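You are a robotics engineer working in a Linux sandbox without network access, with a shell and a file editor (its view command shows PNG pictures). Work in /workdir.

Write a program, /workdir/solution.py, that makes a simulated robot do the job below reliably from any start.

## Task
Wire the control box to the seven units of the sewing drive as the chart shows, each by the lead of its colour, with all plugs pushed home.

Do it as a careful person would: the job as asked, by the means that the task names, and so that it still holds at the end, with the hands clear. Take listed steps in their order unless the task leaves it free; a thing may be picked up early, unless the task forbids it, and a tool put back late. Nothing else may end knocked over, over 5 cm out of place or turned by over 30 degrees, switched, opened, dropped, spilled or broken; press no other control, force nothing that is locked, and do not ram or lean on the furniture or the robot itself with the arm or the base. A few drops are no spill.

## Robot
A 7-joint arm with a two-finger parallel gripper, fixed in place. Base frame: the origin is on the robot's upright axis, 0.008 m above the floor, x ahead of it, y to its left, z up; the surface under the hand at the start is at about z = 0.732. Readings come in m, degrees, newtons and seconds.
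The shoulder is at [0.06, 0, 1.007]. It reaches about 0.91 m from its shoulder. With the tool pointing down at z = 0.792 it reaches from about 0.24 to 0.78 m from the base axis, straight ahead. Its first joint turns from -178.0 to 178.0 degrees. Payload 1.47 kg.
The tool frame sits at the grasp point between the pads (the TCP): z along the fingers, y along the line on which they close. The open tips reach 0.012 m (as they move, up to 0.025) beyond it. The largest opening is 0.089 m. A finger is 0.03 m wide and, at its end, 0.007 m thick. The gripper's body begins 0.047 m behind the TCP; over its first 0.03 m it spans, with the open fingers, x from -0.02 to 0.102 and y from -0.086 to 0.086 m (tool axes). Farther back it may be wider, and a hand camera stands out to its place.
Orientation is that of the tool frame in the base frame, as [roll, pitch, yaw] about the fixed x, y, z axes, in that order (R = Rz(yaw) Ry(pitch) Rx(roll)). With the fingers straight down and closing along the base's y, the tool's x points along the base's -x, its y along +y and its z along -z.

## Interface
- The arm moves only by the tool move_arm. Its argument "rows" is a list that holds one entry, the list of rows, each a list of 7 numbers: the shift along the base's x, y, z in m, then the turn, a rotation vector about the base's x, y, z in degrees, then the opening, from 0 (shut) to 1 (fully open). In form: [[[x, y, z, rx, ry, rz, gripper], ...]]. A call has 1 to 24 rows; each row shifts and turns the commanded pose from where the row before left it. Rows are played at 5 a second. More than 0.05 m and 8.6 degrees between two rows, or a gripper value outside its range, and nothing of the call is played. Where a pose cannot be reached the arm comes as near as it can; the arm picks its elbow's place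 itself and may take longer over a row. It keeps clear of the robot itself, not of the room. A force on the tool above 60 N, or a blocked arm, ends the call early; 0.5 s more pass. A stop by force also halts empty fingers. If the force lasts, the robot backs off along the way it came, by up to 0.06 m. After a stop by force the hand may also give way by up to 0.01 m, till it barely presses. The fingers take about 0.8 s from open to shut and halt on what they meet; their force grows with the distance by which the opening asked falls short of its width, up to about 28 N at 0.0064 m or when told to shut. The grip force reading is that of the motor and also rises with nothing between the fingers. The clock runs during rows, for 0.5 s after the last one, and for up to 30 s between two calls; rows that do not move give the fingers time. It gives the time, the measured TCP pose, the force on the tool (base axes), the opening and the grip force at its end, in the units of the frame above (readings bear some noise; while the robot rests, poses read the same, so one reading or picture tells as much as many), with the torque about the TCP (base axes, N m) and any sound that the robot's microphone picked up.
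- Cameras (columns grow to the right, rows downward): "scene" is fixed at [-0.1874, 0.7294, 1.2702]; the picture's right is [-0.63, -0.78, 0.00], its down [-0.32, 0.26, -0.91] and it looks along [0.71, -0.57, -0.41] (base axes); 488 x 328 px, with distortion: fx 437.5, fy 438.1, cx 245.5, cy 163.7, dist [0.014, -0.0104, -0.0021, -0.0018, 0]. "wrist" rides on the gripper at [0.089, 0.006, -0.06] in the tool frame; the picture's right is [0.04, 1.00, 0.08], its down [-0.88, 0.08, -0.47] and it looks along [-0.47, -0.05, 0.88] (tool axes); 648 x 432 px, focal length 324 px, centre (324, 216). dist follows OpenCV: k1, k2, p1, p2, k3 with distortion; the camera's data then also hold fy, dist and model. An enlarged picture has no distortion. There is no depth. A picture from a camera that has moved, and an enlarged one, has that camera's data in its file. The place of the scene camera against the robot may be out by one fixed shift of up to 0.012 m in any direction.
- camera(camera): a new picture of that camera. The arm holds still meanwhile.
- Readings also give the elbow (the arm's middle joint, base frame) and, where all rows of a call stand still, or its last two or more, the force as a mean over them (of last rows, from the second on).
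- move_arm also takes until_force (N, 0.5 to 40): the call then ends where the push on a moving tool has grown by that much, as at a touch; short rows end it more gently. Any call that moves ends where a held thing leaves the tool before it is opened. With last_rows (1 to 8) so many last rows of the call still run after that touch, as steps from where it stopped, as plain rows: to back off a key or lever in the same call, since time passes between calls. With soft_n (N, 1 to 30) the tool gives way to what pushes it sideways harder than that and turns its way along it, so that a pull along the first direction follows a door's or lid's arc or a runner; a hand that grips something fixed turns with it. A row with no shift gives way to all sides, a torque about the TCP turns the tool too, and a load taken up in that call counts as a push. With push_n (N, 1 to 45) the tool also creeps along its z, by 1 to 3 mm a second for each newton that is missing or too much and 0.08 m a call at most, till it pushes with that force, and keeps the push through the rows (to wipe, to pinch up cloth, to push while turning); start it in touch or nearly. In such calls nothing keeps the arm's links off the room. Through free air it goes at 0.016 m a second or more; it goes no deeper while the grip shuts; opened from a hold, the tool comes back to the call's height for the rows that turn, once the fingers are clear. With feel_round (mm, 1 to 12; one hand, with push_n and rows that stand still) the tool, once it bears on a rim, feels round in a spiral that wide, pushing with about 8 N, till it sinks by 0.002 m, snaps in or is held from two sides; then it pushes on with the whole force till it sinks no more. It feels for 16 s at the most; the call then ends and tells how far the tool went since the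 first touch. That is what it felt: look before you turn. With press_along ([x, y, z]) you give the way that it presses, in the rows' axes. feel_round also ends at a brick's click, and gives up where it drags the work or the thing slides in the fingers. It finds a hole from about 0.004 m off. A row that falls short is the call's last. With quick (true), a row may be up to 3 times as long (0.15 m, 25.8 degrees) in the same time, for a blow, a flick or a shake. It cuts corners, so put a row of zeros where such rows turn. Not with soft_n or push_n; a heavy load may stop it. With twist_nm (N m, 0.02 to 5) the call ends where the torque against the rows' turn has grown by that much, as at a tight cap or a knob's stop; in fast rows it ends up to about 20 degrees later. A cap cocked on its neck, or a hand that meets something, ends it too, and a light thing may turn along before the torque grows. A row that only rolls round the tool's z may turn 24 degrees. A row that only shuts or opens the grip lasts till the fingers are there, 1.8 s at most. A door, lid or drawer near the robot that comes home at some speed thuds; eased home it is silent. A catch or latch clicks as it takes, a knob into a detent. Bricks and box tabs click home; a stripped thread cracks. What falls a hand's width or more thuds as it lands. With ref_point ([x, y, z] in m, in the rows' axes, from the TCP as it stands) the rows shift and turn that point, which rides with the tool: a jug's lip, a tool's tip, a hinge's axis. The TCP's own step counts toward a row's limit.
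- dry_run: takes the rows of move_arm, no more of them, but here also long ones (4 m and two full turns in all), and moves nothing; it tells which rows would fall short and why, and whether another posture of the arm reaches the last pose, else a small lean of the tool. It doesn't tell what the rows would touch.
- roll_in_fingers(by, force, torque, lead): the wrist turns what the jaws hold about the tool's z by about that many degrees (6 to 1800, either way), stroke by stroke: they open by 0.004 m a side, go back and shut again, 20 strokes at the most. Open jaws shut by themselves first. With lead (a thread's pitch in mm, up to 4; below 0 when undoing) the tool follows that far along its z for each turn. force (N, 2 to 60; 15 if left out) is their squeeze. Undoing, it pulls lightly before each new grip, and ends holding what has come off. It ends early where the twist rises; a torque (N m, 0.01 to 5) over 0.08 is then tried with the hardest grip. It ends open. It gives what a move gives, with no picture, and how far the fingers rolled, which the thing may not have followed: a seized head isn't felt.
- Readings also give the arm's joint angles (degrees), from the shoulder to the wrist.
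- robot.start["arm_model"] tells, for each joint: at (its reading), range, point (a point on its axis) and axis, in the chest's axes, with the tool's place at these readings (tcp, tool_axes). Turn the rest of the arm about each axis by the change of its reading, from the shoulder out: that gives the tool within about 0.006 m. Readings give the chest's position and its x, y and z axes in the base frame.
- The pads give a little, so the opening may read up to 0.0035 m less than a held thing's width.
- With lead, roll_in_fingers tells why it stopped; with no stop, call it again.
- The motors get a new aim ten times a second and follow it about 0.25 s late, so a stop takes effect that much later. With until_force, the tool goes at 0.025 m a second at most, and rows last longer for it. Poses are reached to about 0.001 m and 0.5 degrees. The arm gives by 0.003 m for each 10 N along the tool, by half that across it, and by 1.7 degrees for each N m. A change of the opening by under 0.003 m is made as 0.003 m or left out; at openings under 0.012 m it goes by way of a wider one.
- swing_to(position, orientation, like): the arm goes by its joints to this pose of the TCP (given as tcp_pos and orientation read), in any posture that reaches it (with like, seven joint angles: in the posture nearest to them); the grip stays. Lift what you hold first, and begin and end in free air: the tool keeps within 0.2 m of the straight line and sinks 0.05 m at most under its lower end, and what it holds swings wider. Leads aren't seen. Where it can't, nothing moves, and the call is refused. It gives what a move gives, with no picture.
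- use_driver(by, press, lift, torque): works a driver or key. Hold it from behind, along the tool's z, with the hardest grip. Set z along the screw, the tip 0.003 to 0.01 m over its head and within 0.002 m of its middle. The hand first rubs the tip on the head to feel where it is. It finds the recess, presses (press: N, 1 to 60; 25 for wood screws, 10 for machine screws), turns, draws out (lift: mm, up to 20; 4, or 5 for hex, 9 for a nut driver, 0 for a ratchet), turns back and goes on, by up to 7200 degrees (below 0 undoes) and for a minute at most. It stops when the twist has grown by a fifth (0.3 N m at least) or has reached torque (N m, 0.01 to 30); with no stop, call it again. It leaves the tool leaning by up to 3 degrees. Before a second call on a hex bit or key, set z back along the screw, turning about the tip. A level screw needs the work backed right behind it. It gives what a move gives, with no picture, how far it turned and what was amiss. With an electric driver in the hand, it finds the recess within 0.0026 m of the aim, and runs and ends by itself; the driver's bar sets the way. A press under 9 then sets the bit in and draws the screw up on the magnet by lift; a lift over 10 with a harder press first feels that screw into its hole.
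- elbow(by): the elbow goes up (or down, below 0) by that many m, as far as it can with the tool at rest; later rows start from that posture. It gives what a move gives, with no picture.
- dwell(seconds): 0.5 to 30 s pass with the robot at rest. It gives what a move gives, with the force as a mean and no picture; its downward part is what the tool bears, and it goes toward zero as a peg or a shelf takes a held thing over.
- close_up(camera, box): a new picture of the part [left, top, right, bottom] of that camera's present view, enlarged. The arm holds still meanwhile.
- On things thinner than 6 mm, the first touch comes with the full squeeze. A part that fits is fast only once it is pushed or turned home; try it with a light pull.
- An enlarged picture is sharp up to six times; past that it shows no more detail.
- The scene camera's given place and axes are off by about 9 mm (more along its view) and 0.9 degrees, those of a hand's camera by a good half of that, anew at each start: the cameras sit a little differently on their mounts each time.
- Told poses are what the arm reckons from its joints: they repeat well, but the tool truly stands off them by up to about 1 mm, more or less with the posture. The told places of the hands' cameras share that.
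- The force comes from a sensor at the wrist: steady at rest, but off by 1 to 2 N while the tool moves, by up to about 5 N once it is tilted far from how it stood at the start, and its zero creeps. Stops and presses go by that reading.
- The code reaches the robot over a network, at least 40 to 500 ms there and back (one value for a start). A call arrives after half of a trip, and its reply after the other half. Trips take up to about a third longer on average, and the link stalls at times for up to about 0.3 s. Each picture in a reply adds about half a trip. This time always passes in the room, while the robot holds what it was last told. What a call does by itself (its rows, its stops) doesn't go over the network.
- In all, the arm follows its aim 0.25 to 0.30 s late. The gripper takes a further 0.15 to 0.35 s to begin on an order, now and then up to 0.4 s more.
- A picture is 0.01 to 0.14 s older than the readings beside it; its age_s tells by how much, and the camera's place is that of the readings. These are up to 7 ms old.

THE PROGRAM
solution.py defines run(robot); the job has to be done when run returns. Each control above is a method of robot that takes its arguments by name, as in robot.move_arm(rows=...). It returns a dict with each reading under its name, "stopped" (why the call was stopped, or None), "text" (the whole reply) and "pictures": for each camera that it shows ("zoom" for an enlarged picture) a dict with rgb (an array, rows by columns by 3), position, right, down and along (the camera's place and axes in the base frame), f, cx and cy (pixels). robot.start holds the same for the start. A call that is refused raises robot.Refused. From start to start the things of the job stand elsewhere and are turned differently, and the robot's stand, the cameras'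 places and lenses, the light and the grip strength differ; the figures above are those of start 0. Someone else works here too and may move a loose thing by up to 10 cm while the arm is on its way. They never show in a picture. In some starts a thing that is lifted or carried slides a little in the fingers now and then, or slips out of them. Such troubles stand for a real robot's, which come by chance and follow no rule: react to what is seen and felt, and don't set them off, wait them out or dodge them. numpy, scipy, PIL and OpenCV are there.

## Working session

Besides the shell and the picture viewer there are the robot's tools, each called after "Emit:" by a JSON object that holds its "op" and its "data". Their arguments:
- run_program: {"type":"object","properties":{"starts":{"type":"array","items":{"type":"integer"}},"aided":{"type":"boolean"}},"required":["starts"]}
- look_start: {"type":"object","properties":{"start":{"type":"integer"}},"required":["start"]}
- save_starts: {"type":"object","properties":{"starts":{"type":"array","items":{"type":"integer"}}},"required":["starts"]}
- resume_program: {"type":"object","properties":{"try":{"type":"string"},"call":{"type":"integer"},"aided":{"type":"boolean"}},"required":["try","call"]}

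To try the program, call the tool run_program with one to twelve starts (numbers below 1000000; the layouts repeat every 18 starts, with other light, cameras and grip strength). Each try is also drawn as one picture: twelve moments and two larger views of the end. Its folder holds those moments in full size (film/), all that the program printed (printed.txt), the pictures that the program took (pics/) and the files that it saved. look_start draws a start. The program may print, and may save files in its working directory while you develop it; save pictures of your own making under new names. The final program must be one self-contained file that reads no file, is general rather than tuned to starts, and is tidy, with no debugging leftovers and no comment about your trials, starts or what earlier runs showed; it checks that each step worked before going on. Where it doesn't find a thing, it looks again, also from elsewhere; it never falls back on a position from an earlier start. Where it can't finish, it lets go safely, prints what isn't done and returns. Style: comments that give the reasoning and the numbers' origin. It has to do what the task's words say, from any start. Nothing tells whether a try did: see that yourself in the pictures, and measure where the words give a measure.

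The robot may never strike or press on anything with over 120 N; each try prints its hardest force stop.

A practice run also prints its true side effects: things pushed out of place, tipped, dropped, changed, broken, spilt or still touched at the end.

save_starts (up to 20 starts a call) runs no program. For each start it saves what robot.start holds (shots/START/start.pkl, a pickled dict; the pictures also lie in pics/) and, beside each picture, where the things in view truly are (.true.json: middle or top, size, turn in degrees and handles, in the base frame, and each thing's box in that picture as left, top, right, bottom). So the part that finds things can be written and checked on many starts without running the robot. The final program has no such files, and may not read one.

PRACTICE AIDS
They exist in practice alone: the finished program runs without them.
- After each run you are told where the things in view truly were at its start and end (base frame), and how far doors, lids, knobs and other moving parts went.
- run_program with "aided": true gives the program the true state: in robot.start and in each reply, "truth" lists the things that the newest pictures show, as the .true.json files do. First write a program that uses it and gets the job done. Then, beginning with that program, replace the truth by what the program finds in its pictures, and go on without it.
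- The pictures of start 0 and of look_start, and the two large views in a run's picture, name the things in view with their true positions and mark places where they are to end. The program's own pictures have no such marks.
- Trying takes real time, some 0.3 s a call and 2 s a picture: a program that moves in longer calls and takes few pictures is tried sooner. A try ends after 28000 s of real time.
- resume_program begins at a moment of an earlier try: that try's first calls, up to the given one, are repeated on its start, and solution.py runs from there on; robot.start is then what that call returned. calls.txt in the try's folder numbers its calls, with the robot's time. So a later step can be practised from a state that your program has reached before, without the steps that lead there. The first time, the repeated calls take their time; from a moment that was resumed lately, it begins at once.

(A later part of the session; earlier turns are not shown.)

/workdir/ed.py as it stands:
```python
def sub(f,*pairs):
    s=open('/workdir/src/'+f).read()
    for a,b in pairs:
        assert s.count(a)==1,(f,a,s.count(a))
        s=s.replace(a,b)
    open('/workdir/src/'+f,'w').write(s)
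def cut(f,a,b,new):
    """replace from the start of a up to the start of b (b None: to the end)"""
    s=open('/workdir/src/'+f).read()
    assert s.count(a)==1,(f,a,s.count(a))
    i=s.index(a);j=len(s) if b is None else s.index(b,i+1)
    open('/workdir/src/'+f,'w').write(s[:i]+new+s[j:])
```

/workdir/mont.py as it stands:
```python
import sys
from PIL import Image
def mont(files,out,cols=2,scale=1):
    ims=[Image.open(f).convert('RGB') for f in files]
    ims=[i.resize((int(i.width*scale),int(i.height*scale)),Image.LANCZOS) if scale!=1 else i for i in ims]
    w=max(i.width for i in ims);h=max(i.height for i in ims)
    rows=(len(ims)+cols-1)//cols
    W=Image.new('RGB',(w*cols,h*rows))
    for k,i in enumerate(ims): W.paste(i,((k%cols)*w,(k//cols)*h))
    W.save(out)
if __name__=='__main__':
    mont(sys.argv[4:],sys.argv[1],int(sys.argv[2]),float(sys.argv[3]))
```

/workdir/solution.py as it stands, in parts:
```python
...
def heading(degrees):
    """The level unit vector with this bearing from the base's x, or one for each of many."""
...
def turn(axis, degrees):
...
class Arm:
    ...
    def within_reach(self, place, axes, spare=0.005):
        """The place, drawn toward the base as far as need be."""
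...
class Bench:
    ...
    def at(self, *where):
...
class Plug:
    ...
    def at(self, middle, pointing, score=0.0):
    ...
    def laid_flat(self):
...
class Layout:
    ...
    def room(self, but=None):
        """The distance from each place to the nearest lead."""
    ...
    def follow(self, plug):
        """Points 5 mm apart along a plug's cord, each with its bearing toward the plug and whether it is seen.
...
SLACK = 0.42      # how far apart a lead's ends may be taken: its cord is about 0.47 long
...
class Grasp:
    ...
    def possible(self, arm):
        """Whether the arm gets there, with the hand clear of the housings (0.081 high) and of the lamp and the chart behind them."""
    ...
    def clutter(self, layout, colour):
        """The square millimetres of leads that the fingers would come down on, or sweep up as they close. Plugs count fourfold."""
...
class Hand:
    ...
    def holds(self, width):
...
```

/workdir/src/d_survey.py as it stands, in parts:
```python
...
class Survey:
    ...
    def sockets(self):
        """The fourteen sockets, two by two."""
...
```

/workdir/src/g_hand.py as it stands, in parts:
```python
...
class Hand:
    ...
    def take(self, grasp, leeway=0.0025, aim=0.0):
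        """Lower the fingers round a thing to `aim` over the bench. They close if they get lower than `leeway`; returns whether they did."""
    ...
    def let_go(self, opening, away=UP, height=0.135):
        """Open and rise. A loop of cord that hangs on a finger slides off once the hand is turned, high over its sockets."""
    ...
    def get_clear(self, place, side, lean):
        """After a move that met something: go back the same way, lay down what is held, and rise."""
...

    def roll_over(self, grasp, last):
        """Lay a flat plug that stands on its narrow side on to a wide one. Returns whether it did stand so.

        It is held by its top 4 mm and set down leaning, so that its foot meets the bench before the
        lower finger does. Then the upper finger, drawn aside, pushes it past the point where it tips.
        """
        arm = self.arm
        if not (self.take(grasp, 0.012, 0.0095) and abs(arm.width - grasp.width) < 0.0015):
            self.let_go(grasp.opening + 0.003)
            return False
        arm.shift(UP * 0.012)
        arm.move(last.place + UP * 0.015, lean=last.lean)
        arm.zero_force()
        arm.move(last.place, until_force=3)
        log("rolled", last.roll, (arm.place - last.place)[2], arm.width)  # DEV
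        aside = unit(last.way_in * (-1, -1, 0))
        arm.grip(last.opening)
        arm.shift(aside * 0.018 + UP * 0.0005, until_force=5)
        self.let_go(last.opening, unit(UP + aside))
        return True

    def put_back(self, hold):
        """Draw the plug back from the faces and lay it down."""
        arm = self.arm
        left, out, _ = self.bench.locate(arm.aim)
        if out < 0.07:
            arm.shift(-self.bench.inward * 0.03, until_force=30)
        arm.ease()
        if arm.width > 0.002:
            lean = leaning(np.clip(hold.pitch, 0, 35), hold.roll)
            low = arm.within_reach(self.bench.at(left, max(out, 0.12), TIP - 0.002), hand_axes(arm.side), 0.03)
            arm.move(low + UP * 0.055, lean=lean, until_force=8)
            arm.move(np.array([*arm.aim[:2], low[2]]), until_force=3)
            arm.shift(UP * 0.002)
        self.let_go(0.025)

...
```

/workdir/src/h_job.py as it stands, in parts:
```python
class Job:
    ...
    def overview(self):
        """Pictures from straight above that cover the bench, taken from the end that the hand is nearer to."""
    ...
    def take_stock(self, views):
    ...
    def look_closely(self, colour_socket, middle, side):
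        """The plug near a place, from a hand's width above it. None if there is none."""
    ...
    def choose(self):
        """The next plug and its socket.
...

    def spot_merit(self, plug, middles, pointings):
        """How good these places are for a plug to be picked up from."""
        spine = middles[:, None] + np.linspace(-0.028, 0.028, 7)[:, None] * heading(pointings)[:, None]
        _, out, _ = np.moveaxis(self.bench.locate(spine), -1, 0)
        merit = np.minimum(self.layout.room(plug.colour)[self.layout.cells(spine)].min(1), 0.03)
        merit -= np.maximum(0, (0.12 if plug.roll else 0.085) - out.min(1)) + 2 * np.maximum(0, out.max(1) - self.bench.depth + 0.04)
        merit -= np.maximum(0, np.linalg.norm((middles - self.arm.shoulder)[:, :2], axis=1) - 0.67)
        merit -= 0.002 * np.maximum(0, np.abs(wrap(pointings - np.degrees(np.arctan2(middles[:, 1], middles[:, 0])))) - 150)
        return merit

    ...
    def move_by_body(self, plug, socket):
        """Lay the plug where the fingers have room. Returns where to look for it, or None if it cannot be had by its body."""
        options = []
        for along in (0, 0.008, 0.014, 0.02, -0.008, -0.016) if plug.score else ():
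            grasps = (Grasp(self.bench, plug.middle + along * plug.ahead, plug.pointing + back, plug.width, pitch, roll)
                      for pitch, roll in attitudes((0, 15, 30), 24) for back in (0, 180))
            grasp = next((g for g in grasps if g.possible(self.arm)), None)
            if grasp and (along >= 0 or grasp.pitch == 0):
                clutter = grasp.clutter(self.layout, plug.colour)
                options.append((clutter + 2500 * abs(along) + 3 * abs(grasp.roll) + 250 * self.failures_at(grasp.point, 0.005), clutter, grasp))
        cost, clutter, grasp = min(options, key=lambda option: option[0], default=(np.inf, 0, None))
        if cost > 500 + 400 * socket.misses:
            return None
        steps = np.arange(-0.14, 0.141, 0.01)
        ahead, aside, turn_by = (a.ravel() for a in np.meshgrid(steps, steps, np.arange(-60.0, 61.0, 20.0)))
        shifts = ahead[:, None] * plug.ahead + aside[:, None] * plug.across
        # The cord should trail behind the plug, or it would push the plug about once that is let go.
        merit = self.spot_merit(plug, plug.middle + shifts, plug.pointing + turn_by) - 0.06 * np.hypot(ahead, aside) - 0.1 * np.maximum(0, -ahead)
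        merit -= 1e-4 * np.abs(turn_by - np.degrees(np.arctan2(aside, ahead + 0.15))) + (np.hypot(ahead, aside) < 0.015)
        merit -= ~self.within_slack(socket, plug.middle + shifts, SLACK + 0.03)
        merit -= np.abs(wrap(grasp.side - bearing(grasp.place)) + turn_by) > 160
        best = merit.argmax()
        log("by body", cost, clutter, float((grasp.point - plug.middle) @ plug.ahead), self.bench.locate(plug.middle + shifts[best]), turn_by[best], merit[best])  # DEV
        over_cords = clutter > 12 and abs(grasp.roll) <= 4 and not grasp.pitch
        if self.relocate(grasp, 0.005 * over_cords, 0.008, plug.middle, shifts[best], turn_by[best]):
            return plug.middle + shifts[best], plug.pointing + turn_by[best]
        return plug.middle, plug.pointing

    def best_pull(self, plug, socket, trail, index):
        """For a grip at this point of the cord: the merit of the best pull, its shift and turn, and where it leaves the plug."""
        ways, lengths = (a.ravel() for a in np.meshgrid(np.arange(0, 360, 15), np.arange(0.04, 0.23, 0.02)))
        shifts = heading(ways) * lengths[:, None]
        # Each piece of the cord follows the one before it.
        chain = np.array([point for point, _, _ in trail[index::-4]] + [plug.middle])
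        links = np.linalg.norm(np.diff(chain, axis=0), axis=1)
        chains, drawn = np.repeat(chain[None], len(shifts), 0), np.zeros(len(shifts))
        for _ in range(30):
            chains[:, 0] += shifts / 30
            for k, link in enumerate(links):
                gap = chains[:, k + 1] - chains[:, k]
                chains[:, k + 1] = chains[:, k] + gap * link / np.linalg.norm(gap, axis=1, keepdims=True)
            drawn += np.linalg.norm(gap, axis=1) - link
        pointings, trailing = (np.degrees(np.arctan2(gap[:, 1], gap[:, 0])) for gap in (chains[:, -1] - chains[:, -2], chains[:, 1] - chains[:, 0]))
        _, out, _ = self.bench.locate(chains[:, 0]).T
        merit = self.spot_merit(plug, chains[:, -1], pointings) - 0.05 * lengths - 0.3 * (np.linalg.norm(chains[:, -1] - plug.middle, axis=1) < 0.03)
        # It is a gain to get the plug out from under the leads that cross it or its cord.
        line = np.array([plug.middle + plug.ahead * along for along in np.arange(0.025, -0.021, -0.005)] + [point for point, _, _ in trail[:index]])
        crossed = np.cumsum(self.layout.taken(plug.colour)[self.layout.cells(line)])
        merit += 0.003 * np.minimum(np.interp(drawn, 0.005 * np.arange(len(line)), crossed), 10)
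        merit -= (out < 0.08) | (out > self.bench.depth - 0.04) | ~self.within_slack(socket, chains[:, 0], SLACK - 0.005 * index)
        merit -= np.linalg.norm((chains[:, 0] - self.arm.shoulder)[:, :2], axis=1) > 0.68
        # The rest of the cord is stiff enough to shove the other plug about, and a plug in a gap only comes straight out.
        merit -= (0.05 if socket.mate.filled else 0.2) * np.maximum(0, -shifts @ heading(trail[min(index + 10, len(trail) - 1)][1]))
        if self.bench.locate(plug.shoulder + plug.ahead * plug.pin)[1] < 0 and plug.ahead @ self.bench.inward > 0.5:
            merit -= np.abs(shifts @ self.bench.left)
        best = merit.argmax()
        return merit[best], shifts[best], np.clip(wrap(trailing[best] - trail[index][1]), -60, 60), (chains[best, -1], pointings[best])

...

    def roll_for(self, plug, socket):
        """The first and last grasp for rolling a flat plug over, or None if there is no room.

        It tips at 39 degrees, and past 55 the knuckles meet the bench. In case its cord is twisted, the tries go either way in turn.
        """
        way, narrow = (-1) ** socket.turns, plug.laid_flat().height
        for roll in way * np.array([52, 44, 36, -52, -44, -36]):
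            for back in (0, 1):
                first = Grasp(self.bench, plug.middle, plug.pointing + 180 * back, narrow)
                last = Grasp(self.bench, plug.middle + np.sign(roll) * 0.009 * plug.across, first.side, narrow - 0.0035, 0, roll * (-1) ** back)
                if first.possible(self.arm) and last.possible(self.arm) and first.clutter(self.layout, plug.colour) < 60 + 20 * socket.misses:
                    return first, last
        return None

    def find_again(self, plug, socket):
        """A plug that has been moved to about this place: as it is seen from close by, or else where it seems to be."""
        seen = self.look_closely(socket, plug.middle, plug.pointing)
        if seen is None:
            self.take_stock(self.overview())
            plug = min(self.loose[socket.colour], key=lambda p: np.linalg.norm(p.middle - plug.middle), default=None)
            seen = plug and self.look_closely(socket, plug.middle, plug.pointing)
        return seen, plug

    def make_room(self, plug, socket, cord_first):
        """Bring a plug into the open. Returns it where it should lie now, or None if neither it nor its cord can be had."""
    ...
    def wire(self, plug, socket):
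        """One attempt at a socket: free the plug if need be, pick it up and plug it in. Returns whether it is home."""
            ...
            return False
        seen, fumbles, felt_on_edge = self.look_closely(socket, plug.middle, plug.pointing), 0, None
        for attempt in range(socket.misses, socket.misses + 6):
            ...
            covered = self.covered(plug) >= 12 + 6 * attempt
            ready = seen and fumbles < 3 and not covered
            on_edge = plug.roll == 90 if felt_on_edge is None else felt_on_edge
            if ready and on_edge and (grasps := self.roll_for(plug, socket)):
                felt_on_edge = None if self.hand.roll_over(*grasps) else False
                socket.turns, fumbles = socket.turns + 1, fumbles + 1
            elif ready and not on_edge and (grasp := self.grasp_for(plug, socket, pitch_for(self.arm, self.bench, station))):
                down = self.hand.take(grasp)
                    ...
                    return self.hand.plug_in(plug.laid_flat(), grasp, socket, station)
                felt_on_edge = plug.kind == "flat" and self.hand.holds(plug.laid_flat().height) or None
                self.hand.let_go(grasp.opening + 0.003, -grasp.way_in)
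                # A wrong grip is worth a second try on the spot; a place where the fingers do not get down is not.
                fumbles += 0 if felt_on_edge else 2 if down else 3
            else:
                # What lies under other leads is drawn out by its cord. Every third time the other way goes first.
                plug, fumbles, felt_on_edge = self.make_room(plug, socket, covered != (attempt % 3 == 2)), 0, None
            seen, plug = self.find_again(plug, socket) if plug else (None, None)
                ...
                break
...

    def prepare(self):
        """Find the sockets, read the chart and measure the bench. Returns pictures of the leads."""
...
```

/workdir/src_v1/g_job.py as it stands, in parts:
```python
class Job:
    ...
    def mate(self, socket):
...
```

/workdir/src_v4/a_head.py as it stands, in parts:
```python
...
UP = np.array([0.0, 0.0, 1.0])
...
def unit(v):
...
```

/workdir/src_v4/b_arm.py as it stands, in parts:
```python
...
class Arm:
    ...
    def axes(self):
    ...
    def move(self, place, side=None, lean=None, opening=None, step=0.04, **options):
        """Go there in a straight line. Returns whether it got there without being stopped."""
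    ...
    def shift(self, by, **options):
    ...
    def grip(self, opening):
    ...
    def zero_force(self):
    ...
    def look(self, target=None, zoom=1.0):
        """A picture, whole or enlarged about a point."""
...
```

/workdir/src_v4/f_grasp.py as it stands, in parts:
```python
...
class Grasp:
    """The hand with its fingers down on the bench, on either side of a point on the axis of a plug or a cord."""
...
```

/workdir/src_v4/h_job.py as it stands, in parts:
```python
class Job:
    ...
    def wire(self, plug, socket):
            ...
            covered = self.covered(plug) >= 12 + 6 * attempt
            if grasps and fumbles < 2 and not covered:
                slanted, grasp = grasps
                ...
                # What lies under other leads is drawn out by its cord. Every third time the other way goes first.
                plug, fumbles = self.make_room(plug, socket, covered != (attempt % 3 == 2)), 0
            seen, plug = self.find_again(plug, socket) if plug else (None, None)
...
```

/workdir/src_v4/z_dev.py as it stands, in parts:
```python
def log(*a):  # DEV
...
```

```bash
cd /workdir && python3 pic.py 025_start30 395-412,520-540,625-660 4 0.6; ./lg 025_start30 | sed -n '/===== 3[0-9][0-9]/,/===== 531/p' | tail -22
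```

```text
[('249', '403.2'), ('251', '406.1'), ('253', '408.9'), ('307', '525.8'), ('309', '528.5'), ('311', '531.5'), ('364', '631.8'), ('365', '632.4'), ('368', '636.1'), ('372', '641.5'), ('374', '644.4'), ('376', '652.0')]
===== 333.0 port 6 orange
close orange [([0.2456, 0.1435, 0.006], 111, 0.95, 0)]
plan 7 False (7, 0, 45) 0
take 7 0 False height 0.0011 width 0.0108 wanted 0.011
plug in port 6 orange [0.0205, -0.0, 0.0248] 7 0.0
RESULT port 6 orange True
===== 408.7 port 7 purple
close purple [([0.1345, 0.1085, 0.006], 98, 0.81, 0)]
plan 7 False (7, 0, 84) 47
by cord [0.0797, 0.1018, 0.0022] [0.1994, 0.0154, 0.0] [0.2638, 0.1223, 0.006] 5.9976 0.02 0.0018
take 0 0 False height 0.0012 width 0.0032 wanted 0.0075
close purple []
close purple [([0.3352, 0.1254, 0.006], 102, 0.9, 0)]
plan 7 False (7, 0, 0) 0
take 7 0 False height 0.0012 width 0.014 wanted 0.0138
plug in port 7 purple [0.0201, -0.0, 0.0247] 7 0.0
RESULT port 7 purple True
===== 531.3 the unit for port 7 purple
```

View /workdir/v/m.png

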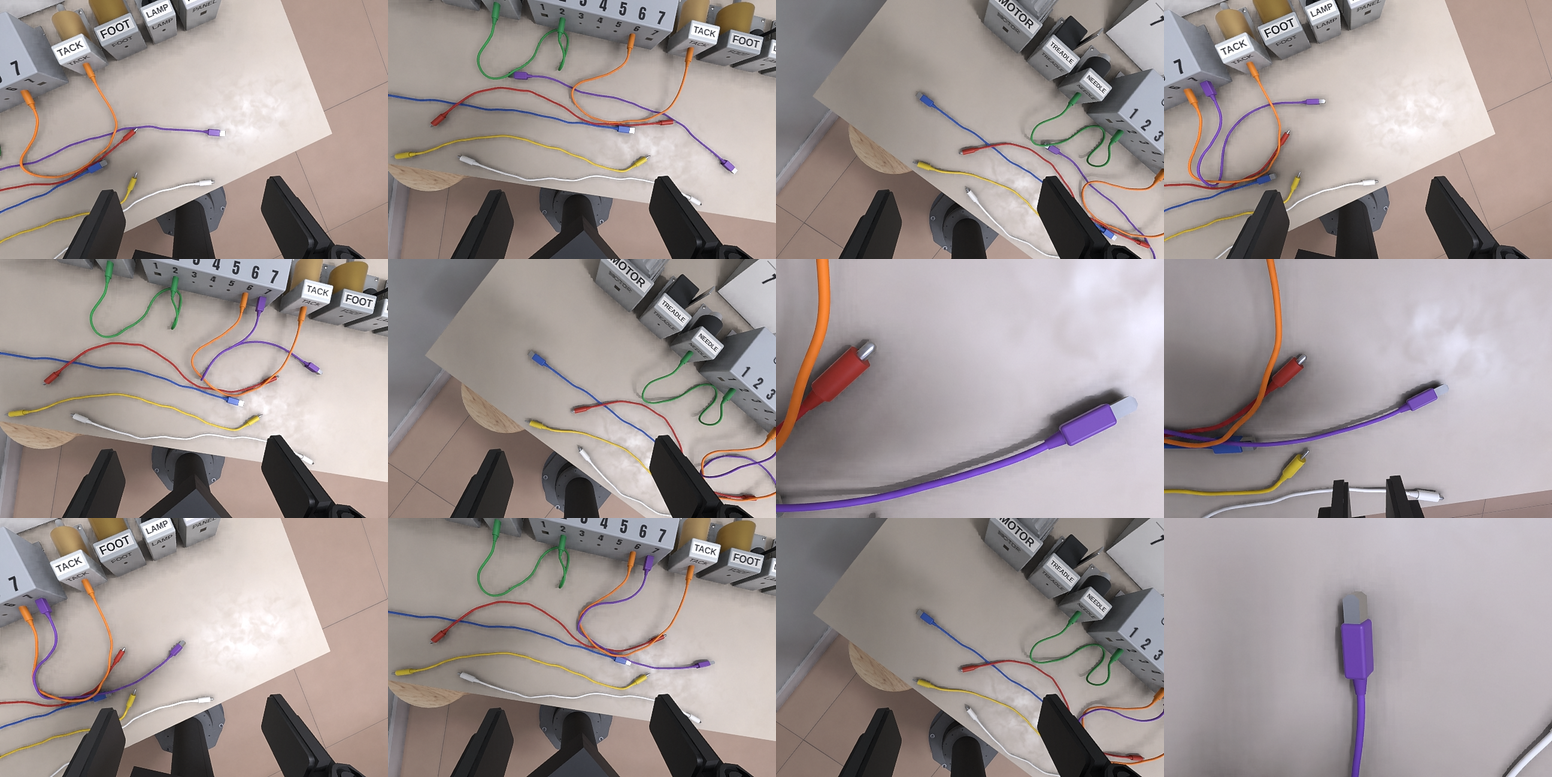

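```bash
cd /workdir && cat > /tmp/e.py <<'E'
from ed import *
sub('h_job.py',
('''    def spot_merit(self, plug, middles, pointings):''','''    def spot_merit(self, plug, socket, middles, pointings):'''),
('''        merit -= np.maximum(0, (0.12 if plug.roll else 0.085) - out.min(1)) +''','''        if socket.turns:
            # Upright loops in its cord have rolled it, and they go when the lead is stretched. Rolling it by hand needs room.
            ends = [socket.mate.place] if socket.mate.filled else [other.middle for other in self.loose[plug.colour]]
            end = max(ends, key=lambda place: np.linalg.norm(place - plug.middle), default=plug.middle)
            merit += 0.3 * np.minimum(np.linalg.norm(middles - end, axis=1), SLACK + 0.1) + 0.15 * np.minimum(out.min(1), 0.18)
        merit -= np.maximum(0, 0.085 - out.min(1)) +'''),
('self.spot_merit(plug, plug.middle','self.spot_merit(plug, socket, plug.middle'),
('self.spot_merit(plug, chains','self.spot_merit(plug, socket, chains'),
('''            if ready and on_edge and (grasps''','''            socket.turns += on_edge
            if ready and on_edge and socket.turns % 3 != 1 and (grasps'''),
('''                socket.turns, fumbles = socket.turns + 1, fumbles + 1
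''',''),
('fumbles < 3 and','fumbles < 2 and'),
('fumbles += 0 if felt_on_edge else 2 if down else 3','fumbles += 0 if felt_on_edge else 2 - down'),
('''self.hand.holds(plug.laid_flat().height) or None''','''down and 0.009 < self.arm.width < 0.019 or None'''),
)
E
python3 -c "import sys;sys.path.insert(0,'.');exec(open('/tmp/e.py').read())"; ./build.sh; cat resume_tail.py >> solution.py
```

```text
(no output)
```

Emit:
{"op": "resume_program", "data": {"try": "025_start30", "call": 311, "aided": true}}

```text
start 30: the program ran to its end; ended at 635 s after 59 calls; force stops 0; side effects: none; picture: runs/029_start30/film.png
truly, at the start (base frame, m): blue lead middle [0.198, 0.525, 0.74]; blue plug middle [0.022, 0.712, 0.743], turned 43.0 degrees; blue plug middle [0.371, 0.335, 0.743], turned -137.0 degrees; green lead middle [0.349, 0.556, 0.74]; green plug middle [0.19, 0.733, 0.743], turned 28.0 degrees; green plug middle [0.481, 0.357, 0.743], turned 165.0 degrees; yellow lead middle [0.186, 0.429, 0.74]; yellow plug middle [-0.012, 0.579, 0.743], turned 59.0 degrees; yellow plug middle [0.358, 0.255, 0.743], turned -97.0 degrees; red lead middle [0.282, 0.466, 0.74]; red plug middle [0.089, 0.588, 0.743], turned 94.0 degrees; red plug middle [0.454, 0.288, 0.743], turned -123.0 degrees; white lead middle [0.24, 0.301, 0.74]; white plug middle [0.077, 0.492, 0.743], turned 27.0 degrees; white plug middle [0.397, 0.105, 0.743], turned -159.0 degrees; orange lead middle [0.293, 0.497, 0.74]
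truly, at the end (base frame, m): blue lead middle [0.194, 0.522, 0.74]; blue plug middle [0.022, 0.712, 0.743], turned 43.0 degrees; blue plug middle [0.348, 0.318, 0.743], turned -145.0 degrees; green lead middle [0.317, 0.572, 0.756]; green plug middle [0.314, 0.659, 0.779], turned -50.0 degrees; green plug middle [0.391, 0.569, 0.779], turned -50.0 degrees; yellow lead middle [0.186, 0.429, 0.74]; yellow plug middle [-0.012, 0.579, 0.743], turned 59.0 degrees; yellow plug middle [0.358, 0.255, 0.743], turned -97.0 degrees; red lead middle [0.279, 0.465, 0.74]; red plug middle [0.088, 0.592, 0.743], turned 91.0 degrees; red plug middle [0.447, 0.286, 0.743], turned -120.0 degrees; white lead middle [0.24, 0.301, 0.74]; white plug middle [0.077, 0.492, 0.743], turned 27.0 degrees; white plug middle [0.397, 0.105, 0.743], turned -159.0 degrees; orange lead middle [0.462, 0.314, 0.756]
```

```bash
cd /workdir; ./lg 029_start30 100; echo "025_start25 2231" > resume.txt
cat > resume_body.py <<'E'
for s in job.sockets:
    if s.name=='port 4': s.filled=True; s.doubts=2
for k in range(2):
    job.take_stock(job.overview())
    job.loose={c:p for c,p in job.loose.items() if c=='blue'}
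    p,s=job.choose()
    s.filled=job.wire(p,s); s.misses+=1; s.waits+=1
    log('->',s.name,s.filled)
E
```

```text
===== 542.0 the unit for port 7 purple
close purple [([-0.253, 0.1021, 0.006], -113, 0.98, 90)]
by body 0 0 0.0 [-0.3324, 0.2759, 0.006] -20.0 0.1539
take 0 0 0.0 height 0.0012 width 0.0112 wanted 0.0111
close purple [([-0.3404, 0.2681, 0.006], -126, 1.0, 0)]
plan 7 False (7, 0, 0) 0
take 7 0 0.0 height 0.0011 width 0.014 wanted 0.0138
plug in the unit for port 7 purple [0.0206, -0.0, 0.0247] 7 0.0
RESULT the unit for port 7 purple True
```

Emit:
{"op": "resume_program", "data": {"try": "025_start25", "call": 1550, "aided": true}}

```text
start 25: the program ran to its end; ended at 2590 s after 196 calls; force stops 0; side effects: none; picture: runs/030_start25/film.png
truly, at the start (base frame, m): blue lead middle [0.497, 0.203, 0.742]; blue plug middle [0.491, 0.456, 0.745], turned -4.0 degrees; blue plug middle [0.491, -0.048, 0.744], turned -169.0 degrees; green lead middle [0.581, 0.18, 0.741]; green plug middle [0.538, 0.435, 0.744], turned 9.0 degrees; green plug middle [0.62, -0.075, 0.744], turned -171.0 degrees; yellow lead middle [0.393, 0.239, 0.741]; yellow plug middle [0.354, 0.483, 0.744], turned -14.0 degrees; yellow plug middle [0.406, -0.011, 0.744], turned 165.0 degrees; red lead middle [0.536, 0.078, 0.741]; red plug middle [0.566, 0.331, 0.744], turned 3.0 degrees; red plug middle [0.498, -0.176, 0.744], turned 172.0 degrees; white lead middle [0.301, 0.067, 0.733]; white plug middle [0.346, 0.278, 0.745], turned -71.0 degrees; white plug middle [0.378, -0.167, 0.744], turned -158.0 degrees; orange lead middle [0.516, 0.311, 0.742]
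truly, at the end (base frame, m): blue lead middle [0.441, 0.118, 0.746]; blue plug middle [0.424, 0.356, 0.747], turned 129.0 degrees; blue plug middle [0.423, -0.136, 0.746], turned 155.0 degrees; green lead middle [0.576, 0.248, 0.764]; green plug middle [0.604, 0.366, 0.782], turned -86.0 degrees; green plug middle [0.611, 0.251, 0.782], turned -87.0 degrees; yellow lead middle [0.375, 0.244, 0.741]; yellow plug middle [0.353, 0.49, 0.744], turned -19.0 degrees; yellow plug middle [0.407, -0.011, 0.744], turned -176.0 degrees; red lead middle [0.504, 0.046, 0.757]; red plug middle [0.613, 0.181, 0.782], turned -86.0 degrees; red plug middle [0.629, -0.083, 0.781], turned -86.0 degrees; white lead middle [0.301, 0.067, 0.732]; white plug middle [0.347, 0.277, 0.746], turned -73.0 degrees; white plug middle [0.38, -0.166, 0.744], turned -157.0 degrees; orange lead middle [0.491, 0.05, 0.76]
```

```bash
cd /workdir; ./lg 030_start25 100
```

```text
close blue [([0.2505, 0.1706, 0.006], 99, 1.0, 90)]
by body 0 0 0.0 [0.2899, 0.1771, 0.006] 0.0 0.2095
take 0 0 0.0 height 0.0005 width 0.0116 wanted 0.0116
close blue [([0.2875, 0.185, 0.006], 112, 1.0, 90)]
take 0.0 0.0 0.0095 height 0.0096 width 0.0116 wanted 0.0116
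rolled -52 0.0001 0.0116
close blue [([0.2852, 0.1898, 0.006], 120, 1.0, 90)]
take 0.0 0.0 0.0095 height 0.0099 width 0.0116 wanted 0.0116
rolled -52 0.0002 0.0116
close blue [([0.282, 0.1942, 0.006], 127, 1.0, 90)]
by body 0 0 0.0 [0.304, 0.1984, 0.006] 0.0 0.2113
take 0 0 0.0 height 0.0006 width 0.0116 wanted 0.0116
close blue [([0.3045, 0.1993, 0.006], 128, 1.0, 90)]
take 0.0 0.0 0.0095 height 0.0097 width 0.0116 wanted 0.0116
rolled -52 -0.0002 0.0116
close blue [([0.3002, 0.2032, 0.006], 133, 1.0, 90)]
take 0.0 0.0 0.0095 height 0.0099 width 0.0116 wanted 0.0116
rolled -52 -0.0004 0.0116
close blue [([0.3002, 0.201, 0.006], 133, 1.0, 90)]
-> the unit for port 1 False
close blue [([-0.1822, 0.1859, 0.006], -94, 1.0, 90)]
by body 223.0 173 0.02 [-0.2583, 0.2508, 0.006] 0.0 0.2051
take 0 0 0.005 height 0.0052 width 0.0116 wanted 0.0116
close blue [([-0.2592, 0.2511, 0.006], -97, 1.0, 90)]
take 0.0 0.0 0.0095 height 0.0099 width 0.0116 wanted 0.0116
rolled 52 0.0001 0.0116
SNAG [0.1, -0.3, 0.5]
close blue [([-0.2599, 0.2441, 0.006], -97, 1.0, 90)]
take 0.0 0.0 0.0095 height 0.0098 width 0.0116 wanted 0.0116
rolled -52 -0.0005 0.0116
close blue [([-0.2598, 0.2489, 0.006], -108, 0.95, 90)]
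by body 0 0 0.0 [-0.3005, 0.2198, 0.006] 20.0 0.2089
take 0 0 0.0 height 0.0009 width 0.0116 wanted 0.0116
close blue [([-0.3005, 0.2192, 0.006], -92, 0.99, 90)]
take 0.0 0.0 0.0095 height 0.0098 width 0.0116 wanted 0.0116
rolled -52 -0.0004 0.0116
close blue [([-0.3, 0.2298, 0.006], -95, 0.93, 90)]
take 0.0 0.0 0.0095 height 0.0095 width 0.0116 wanted 0.0116
rolled 52 0.0 0.0116
close blue [([-0.3015, 0.2222, 0.006], -95, 0.97, 90)]
-> port 1 False
```

```bash
cd /workdir && cat > resume_body.py <<'E'
for s in job.sockets:
    if s.name=='port 4': s.filled=True; s.doubts=2
job.take_stock(job.overview())
s=job.sockets[0]; hand=job.hand
plug=max(job.loose['blue'],key=lambda p:p.middle@bench.left)
plug=job.look_closely(s,plug.middle,plug.pointing)
def snap():
    arm.look(arm.place+arm.axes@np.array([0.01,0,0.03]),2.6); robot.close_up(camera='scene',box=[80,110,380,310])
grasp,last=job.roll_for(plug,s)
hand.take(grasp,0.012,0.0095); snap()
arm.shift(UP*0.012); arm.move(last.place+UP*0.015,lean=last.lean); arm.zero_force(); arm.move(last.place,until_force=3); snap()
aside=unit(last.way_in*(-1,-1,0))
arm.grip(last.opening); snap()
for k in range(3):
    arm.shift(aside*0.005); snap()
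hand.let_go(last.opening,unit(UP+aside))
E
```

```text
(no output)
```

Emit:
{"op": "resume_program", "data": {"try": "025_start25", "call": 1550, "aided": true}}

```text
start 25: the program ran to its end; ended at 2273 s after 37 calls; force stops 0; side effects: none; picture: runs/031_start25/film.png
truly, at the start (base frame, m): blue lead middle [0.497, 0.203, 0.742]; blue plug middle [0.491, 0.456, 0.745], turned -4.0 degrees; blue plug middle [0.491, -0.048, 0.744], turned -169.0 degrees; green lead middle [0.581, 0.18, 0.741]; green plug middle [0.538, 0.435, 0.744], turned 9.0 degrees; green plug middle [0.62, -0.075, 0.744], turned -171.0 degrees; yellow lead middle [0.393, 0.239, 0.741]; yellow plug middle [0.354, 0.483, 0.744], turned -14.0 degrees; yellow plug middle [0.406, -0.011, 0.744], turned 165.0 degrees; red lead middle [0.536, 0.078, 0.741]; red plug middle [0.566, 0.331, 0.744], turned 3.0 degrees; red plug middle [0.498, -0.176, 0.744], turned 172.0 degrees; white lead middle [0.301, 0.067, 0.733]; white plug middle [0.346, 0.278, 0.745], turned -71.0 degrees; white plug middle [0.378, -0.167, 0.744], turned -158.0 degrees; orange lead middle [0.516, 0.311, 0.742]
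truly, at the end (base frame, m): blue lead middle [0.441, 0.186, 0.746]; blue plug middle [0.436, 0.427, 0.748], turned 112.0 degrees; blue plug middle [0.479, -0.063, 0.747], turned 105.0 degrees; green lead middle [0.576, 0.248, 0.764]; green plug middle [0.604, 0.366, 0.782], turned -86.0 degrees; green plug middle [0.611, 0.251, 0.782], turned -87.0 degrees; yellow lead middle [0.375, 0.244, 0.741]; yellow plug middle [0.353, 0.49, 0.744], turned -19.0 degrees; yellow plug middle [0.407, -0.011, 0.744], turned -176.0 degrees; red lead middle [0.504, 0.044, 0.758]; red plug middle [0.613, 0.181, 0.783], turned -86.0 degrees; red plug middle [0.629, -0.083, 0.781], turned -86.0 degrees; white lead middle [0.301, 0.067, 0.733]; white plug middle [0.346, 0.278, 0.745], turned -71.0 degrees; white plug middle [0.378, -0.167, 0.744], turned -158.0 degrees; orange lead middle [0.491, 0.053, 0.759]
```

```bash
cd /workdir && python3 pic.py 031_start25 2252-2400z 4 0.6
```

```text
[('1566', '2254.5'), ('1567', '2254.7'), ('1571', '2260.0'), ('1572', '2260.2'), ('1574', '2261.7'), ('1575', '2261.9'), ('1577', '2263.0'), ('1578', '2263.2'), ('1580', '2264.3'), ('1581', '2264.5'), ('1583', '2265.6'), ('1584', '2265.8')]
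```

View /workdir/v/m.png

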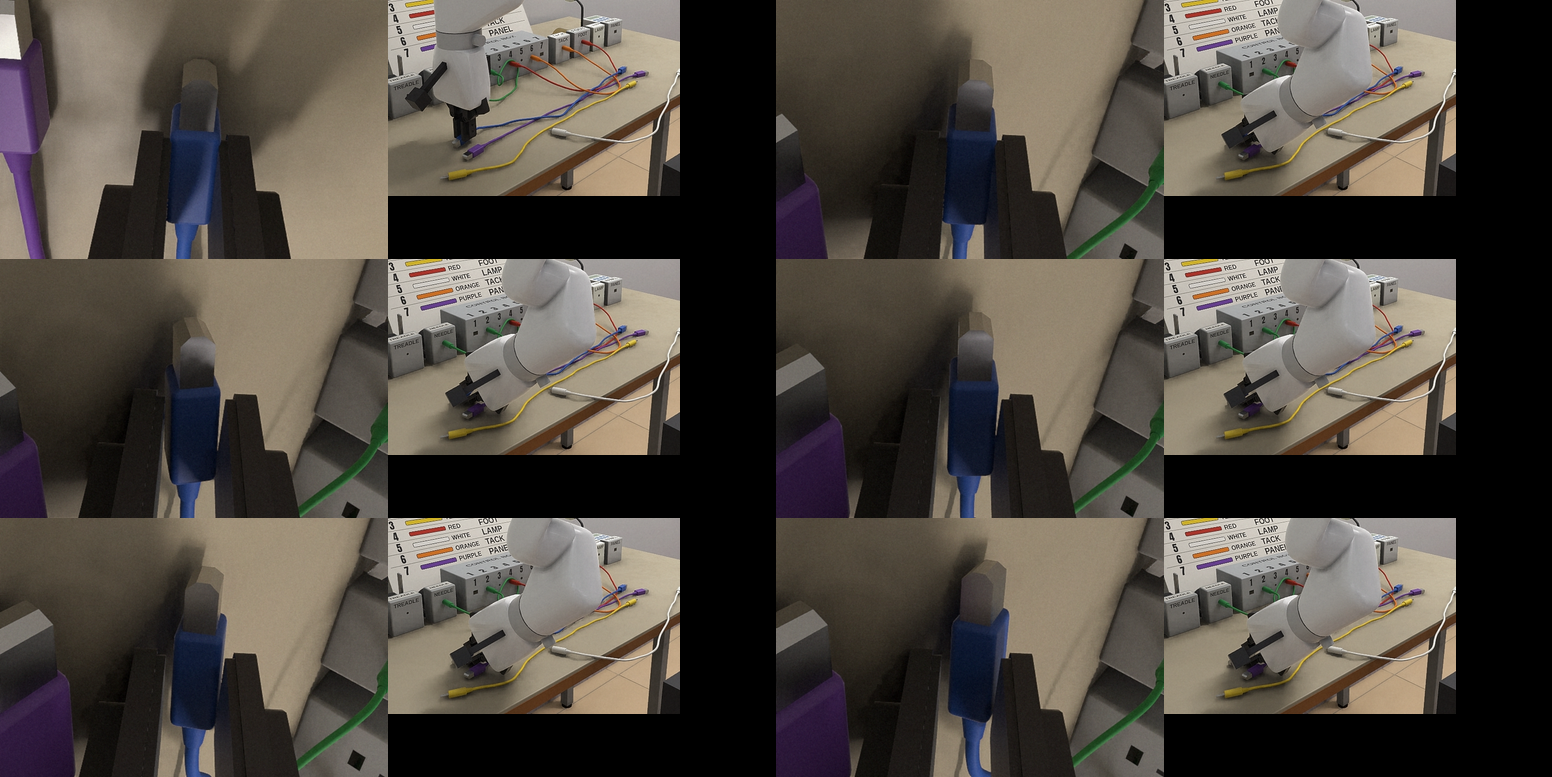

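```bash
cd /workdir && cat > resume_body.py <<'E'
for s in job.sockets:
    if s.name=='port 4': s.filled=True; s.doubts=2
job.take_stock(job.overview())
s=job.sockets[0]; hand=job.hand
plug=max(job.loose['blue'],key=lambda p:p.middle@bench.left)
plug=job.look_closely(s,plug.middle,plug.pointing)
def snap():
    arm.look(arm.place+arm.axes@np.array([0.025,0,0.03]),2.2); robot.close_up(camera='scene',box=[80,90,380,290])
MODE=open('/workdir/resume.txt').read().split()[2]
for k in range(2):
    way=-1
    if MODE=='sleeve':
        pt=plug.middle-plug.ahead*0.030
        a,b=Grasp(bench,pt,plug.pointing,0.009,0,-24*way),Grasp(bench,pt,plug.pointing,0.006,0,53*way)
        hand.take(a,0.004)
    else:
        a,b=Grasp(bench,plug.middle,plug.pointing,0.0115),Grasp(bench,plug.middle,plug.pointing,0.008,0,52*way)
        hand.take(a,0.012,0.009)
    snap()
    arm.shift(UP*0.02); arm.move(b.place+UP*0.02,lean=b.lean); snap()
    arm.move(b.place+UP*0.3-plug.ahead*0.08,until_force=8); snap()
    arm.move(b.place+UP*0.02,until_force=8); arm.zero_force(); arm.move(b.place,until_force=3); snap()
    aside=unit(b.way_in*(-1,-1,0))
    arm.grip(b.opening); arm.shift(aside*0.018+UP*0.001,until_force=5)
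    hand.let_go(b.opening,unit(UP+aside))
    plug=job.look_closely(s,plug.middle,plug.pointing); robot.close_up(camera='scene',box=[80,90,380,290])
    if plug.roll!=90: break
E
echo "025_start25 2231 sleeve" > resume.txt
```

```text
(no output)
```

Emit:
{"op": "resume_program", "data": {"try": "025_start25", "call": 1550, "aided": true}}

```text
start 25: the program ran to its end; ended at 2306 s after 39 calls; force stops 0; side effects: none; picture: runs/032_start25/film.png
truly, at the start (base frame, m): blue lead middle [0.497, 0.203, 0.742]; blue plug middle [0.491, 0.456, 0.745], turned -4.0 degrees; blue plug middle [0.491, -0.048, 0.744], turned -169.0 degrees; green lead middle [0.581, 0.18, 0.741]; green plug middle [0.538, 0.435, 0.744], turned 9.0 degrees; green plug middle [0.62, -0.075, 0.744], turned -171.0 degrees; yellow lead middle [0.393, 0.239, 0.741]; yellow plug middle [0.354, 0.483, 0.744], turned -14.0 degrees; yellow plug middle [0.406, -0.011, 0.744], turned 165.0 degrees; red lead middle [0.536, 0.078, 0.741]; red plug middle [0.566, 0.331, 0.744], turned 3.0 degrees; red plug middle [0.498, -0.176, 0.744], turned 172.0 degrees; white lead middle [0.301, 0.067, 0.733]; white plug middle [0.346, 0.278, 0.745], turned -71.0 degrees; white plug middle [0.378, -0.167, 0.744], turned -158.0 degrees; orange lead middle [0.516, 0.311, 0.742]
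truly, at the end (base frame, m): blue lead middle [0.445, 0.207, 0.754]; blue plug middle [0.414, 0.427, 0.749], turned 148.0 degrees; blue plug middle [0.452, -0.028, 0.746], turned -17.0 degrees; green lead middle [0.576, 0.248, 0.764]; green plug middle [0.604, 0.366, 0.782], turned -86.0 degrees; green plug middle [0.611, 0.251, 0.782], turned -87.0 degrees; yellow lead middle [0.373, 0.243, 0.741]; yellow plug middle [0.353, 0.49, 0.744], turned -19.0 degrees; yellow plug middle [0.407, -0.011, 0.744], turned -176.0 degrees; red lead middle [0.505, 0.044, 0.756]; red plug middle [0.613, 0.181, 0.783], turned -86.0 degrees; red plug middle [0.629, -0.083, 0.781], turned -86.0 degrees; white lead middle [0.301, 0.067, 0.733]; white plug middle [0.346, 0.278, 0.745], turned -71.0 degrees; white plug middle [0.378, -0.167, 0.744], turned -158.0 degrees; orange lead middle [0.491, 0.057, 0.759]
```

```bash
cd /workdir && ./lg 032_start25; python3 pic.py 032_start25 2252-2500z 5 0.47
```

```text
close blue [([0.2504, 0.1707, 0.006], 99, 1.0, 90)]
take 0 24 0.0 height -0.0002 width 0.0065 wanted 0.009
close blue [([0.2535, 0.1987, 0.006], 51, 0.97, 20)]
[('1569', '2259.3'), ('1570', '2259.5'), ('1573', '2264.1'), ('1574', '2264.2'), ('1576', '2277.7'), ('1577', '2277.8'), ('1580', '2292.1'), ('1581', '2292.2'), ('1588', '2305.1'), ('1589', '2305.6')]
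```

View /workdir/v/m.png

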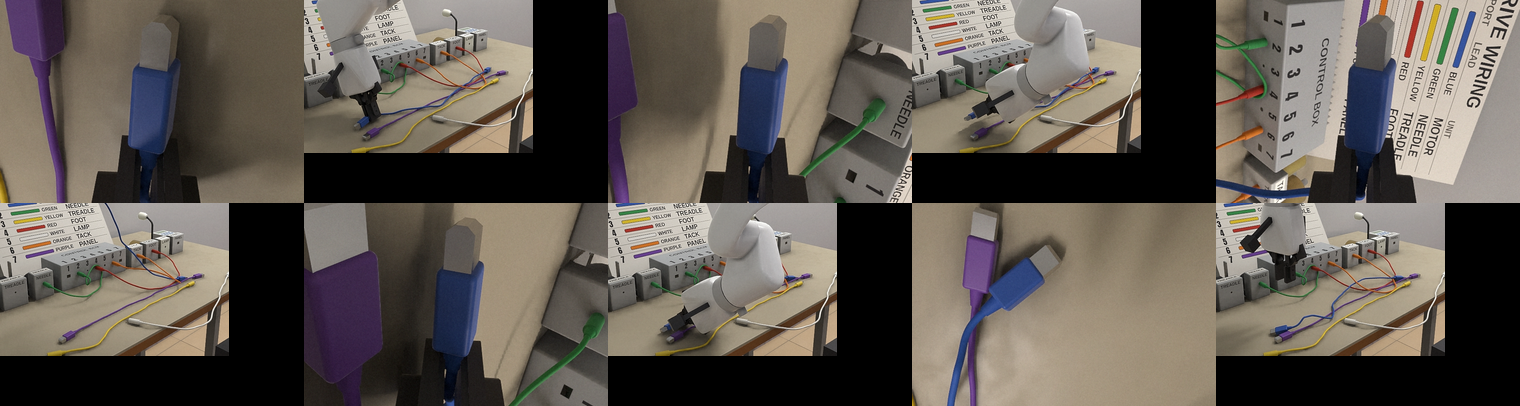

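```bash
cd /workdir && cat > /tmp/e.py <<'E'
from ed import *
cut('g_hand.py','    def roll_over(','    def put_back(','''    def roll_over(self, first, last):
        """Roll a plug about its own axis, from the attitude of one grasp on its sleeve into that of another.

        The bends that its cord has taken would roll it back. Lifted high and laid down again, the cord takes new ones.
        """
        arm = self.arm
        if not (self.take(first, 0.004) and arm.width > 0.002 and arm.shift(UP * 0.025, until_force=self.tug)):
            self.let_go(first.opening, -first.way_in)
            return
        arm.move(last.place + UP * 0.025, lean=last.lean)
        arm.zero_force()
        arm.move(arm.within_reach(last.place + UP * 0.25 - heading(last.side) * 0.06, last.axes), until_force=self.tug)
        arm.move(last.place + UP * 0.025, until_force=self.tug)
        arm.move(last.place, until_force=3)
        log("rolled", last.roll, (arm.place - last.place)[2], arm.width)  # DEV
        self.let_go(last.opening, -last.way_in)

''')
cut('h_job.py','    def roll_for(','    def find_again(','''    def roll_for(self, plug, socket):
        """The first and last grasp for rolling a flat plug off its narrow side, or None if there is no room.

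        Past 55 degrees the knuckles would meet the bench. In case the cord is twisted, the tries go either way in turn.
        """
        sleeve = plug.middle - plug.ahead * (plug.length / 2 + 0.0175)
        for way in (-1) ** socket.turns * np.array([1, -1]):
            for side, sign in ((plug.pointing, way), (plug.pointing + 180, -way)):
                first, last = Grasp(self.bench, sleeve, side, 0.009, 0, -24 * sign), Grasp(self.bench, sleeve, side, 0.006, 0, 53 * sign)
                if first.possible(self.arm) and last.possible(self.arm) and first.clutter(self.layout, plug.colour) < 60 + 20 * socket.misses:
                    return first, last
        return None

''')
sub('h_job.py',
('''            on_edge = plug.roll == 90 if felt_on_edge is None else felt_on_edge
''','''            on_edge = plug.roll == 90 or felt_on_edge
'''),
('''                felt_on_edge = None if self.hand.roll_over(*grasps) else False
''','''                self.hand.roll_over(*grasps)
'''),
('''            socket.turns += on_edge
''','''            socket.turns, felt_on_edge = socket.turns + on_edge, False
            # For a flat plug on its narrow side, the lead is stretched first. Two tries at rolling it follow.
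'''),
('plug.pointing), 0, None','plug.pointing), 0, False'),
(' < 0.019 or None',' < 0.019'),
('plug, fumbles, felt_on_edge = self.make_room(plug, socket, covered != (attempt % 3 == 2)), 0, None','plug, fumbles = self.make_room(plug, socket, covered != (attempt % 3 == 2)), 0'))
E
python3 -c "import sys;sys.path.insert(0,'.');exec(open('/tmp/e.py').read())"
cat > edge_tail.py <<'E'

def run(robot):
    job = Job(robot); views = job.prepare(); arm, hand, bench = job.arm, job.hand, job.bench
    for k in range(4):
      try:
        job.take_stock(views or job.overview()); views = None
        job.loose = {c: p for c, p in job.loose.items() if c in ('blue', 'purple')}
        plug, s = job.choose()
        for tries in range(3 if not s.mate.filled else 0):
            seen, plug = job.find_again(plug, s)
            if plug is None: break
            plug = seen or plug
            if seen and seen.roll == 90: break
            g = seen and job.roll_for(plug, s)
            if g: log("STAND UP"); hand.roll_over(*g)
            else:
                s.turns = 2; plug = job.make_room(plug, s, False) or plug; s.turns = 0
        if plug is not None:
            log("=====", s.name)
            s.filled = job.wire(plug.at(plug.middle, plug.pointing), s)
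      except Caught as c: hand.get_clear(*c.args)
E
./build.sh; cat edge_tail.py >> solution.py; python3 -c "import solution"
```

```text
(no output)
```

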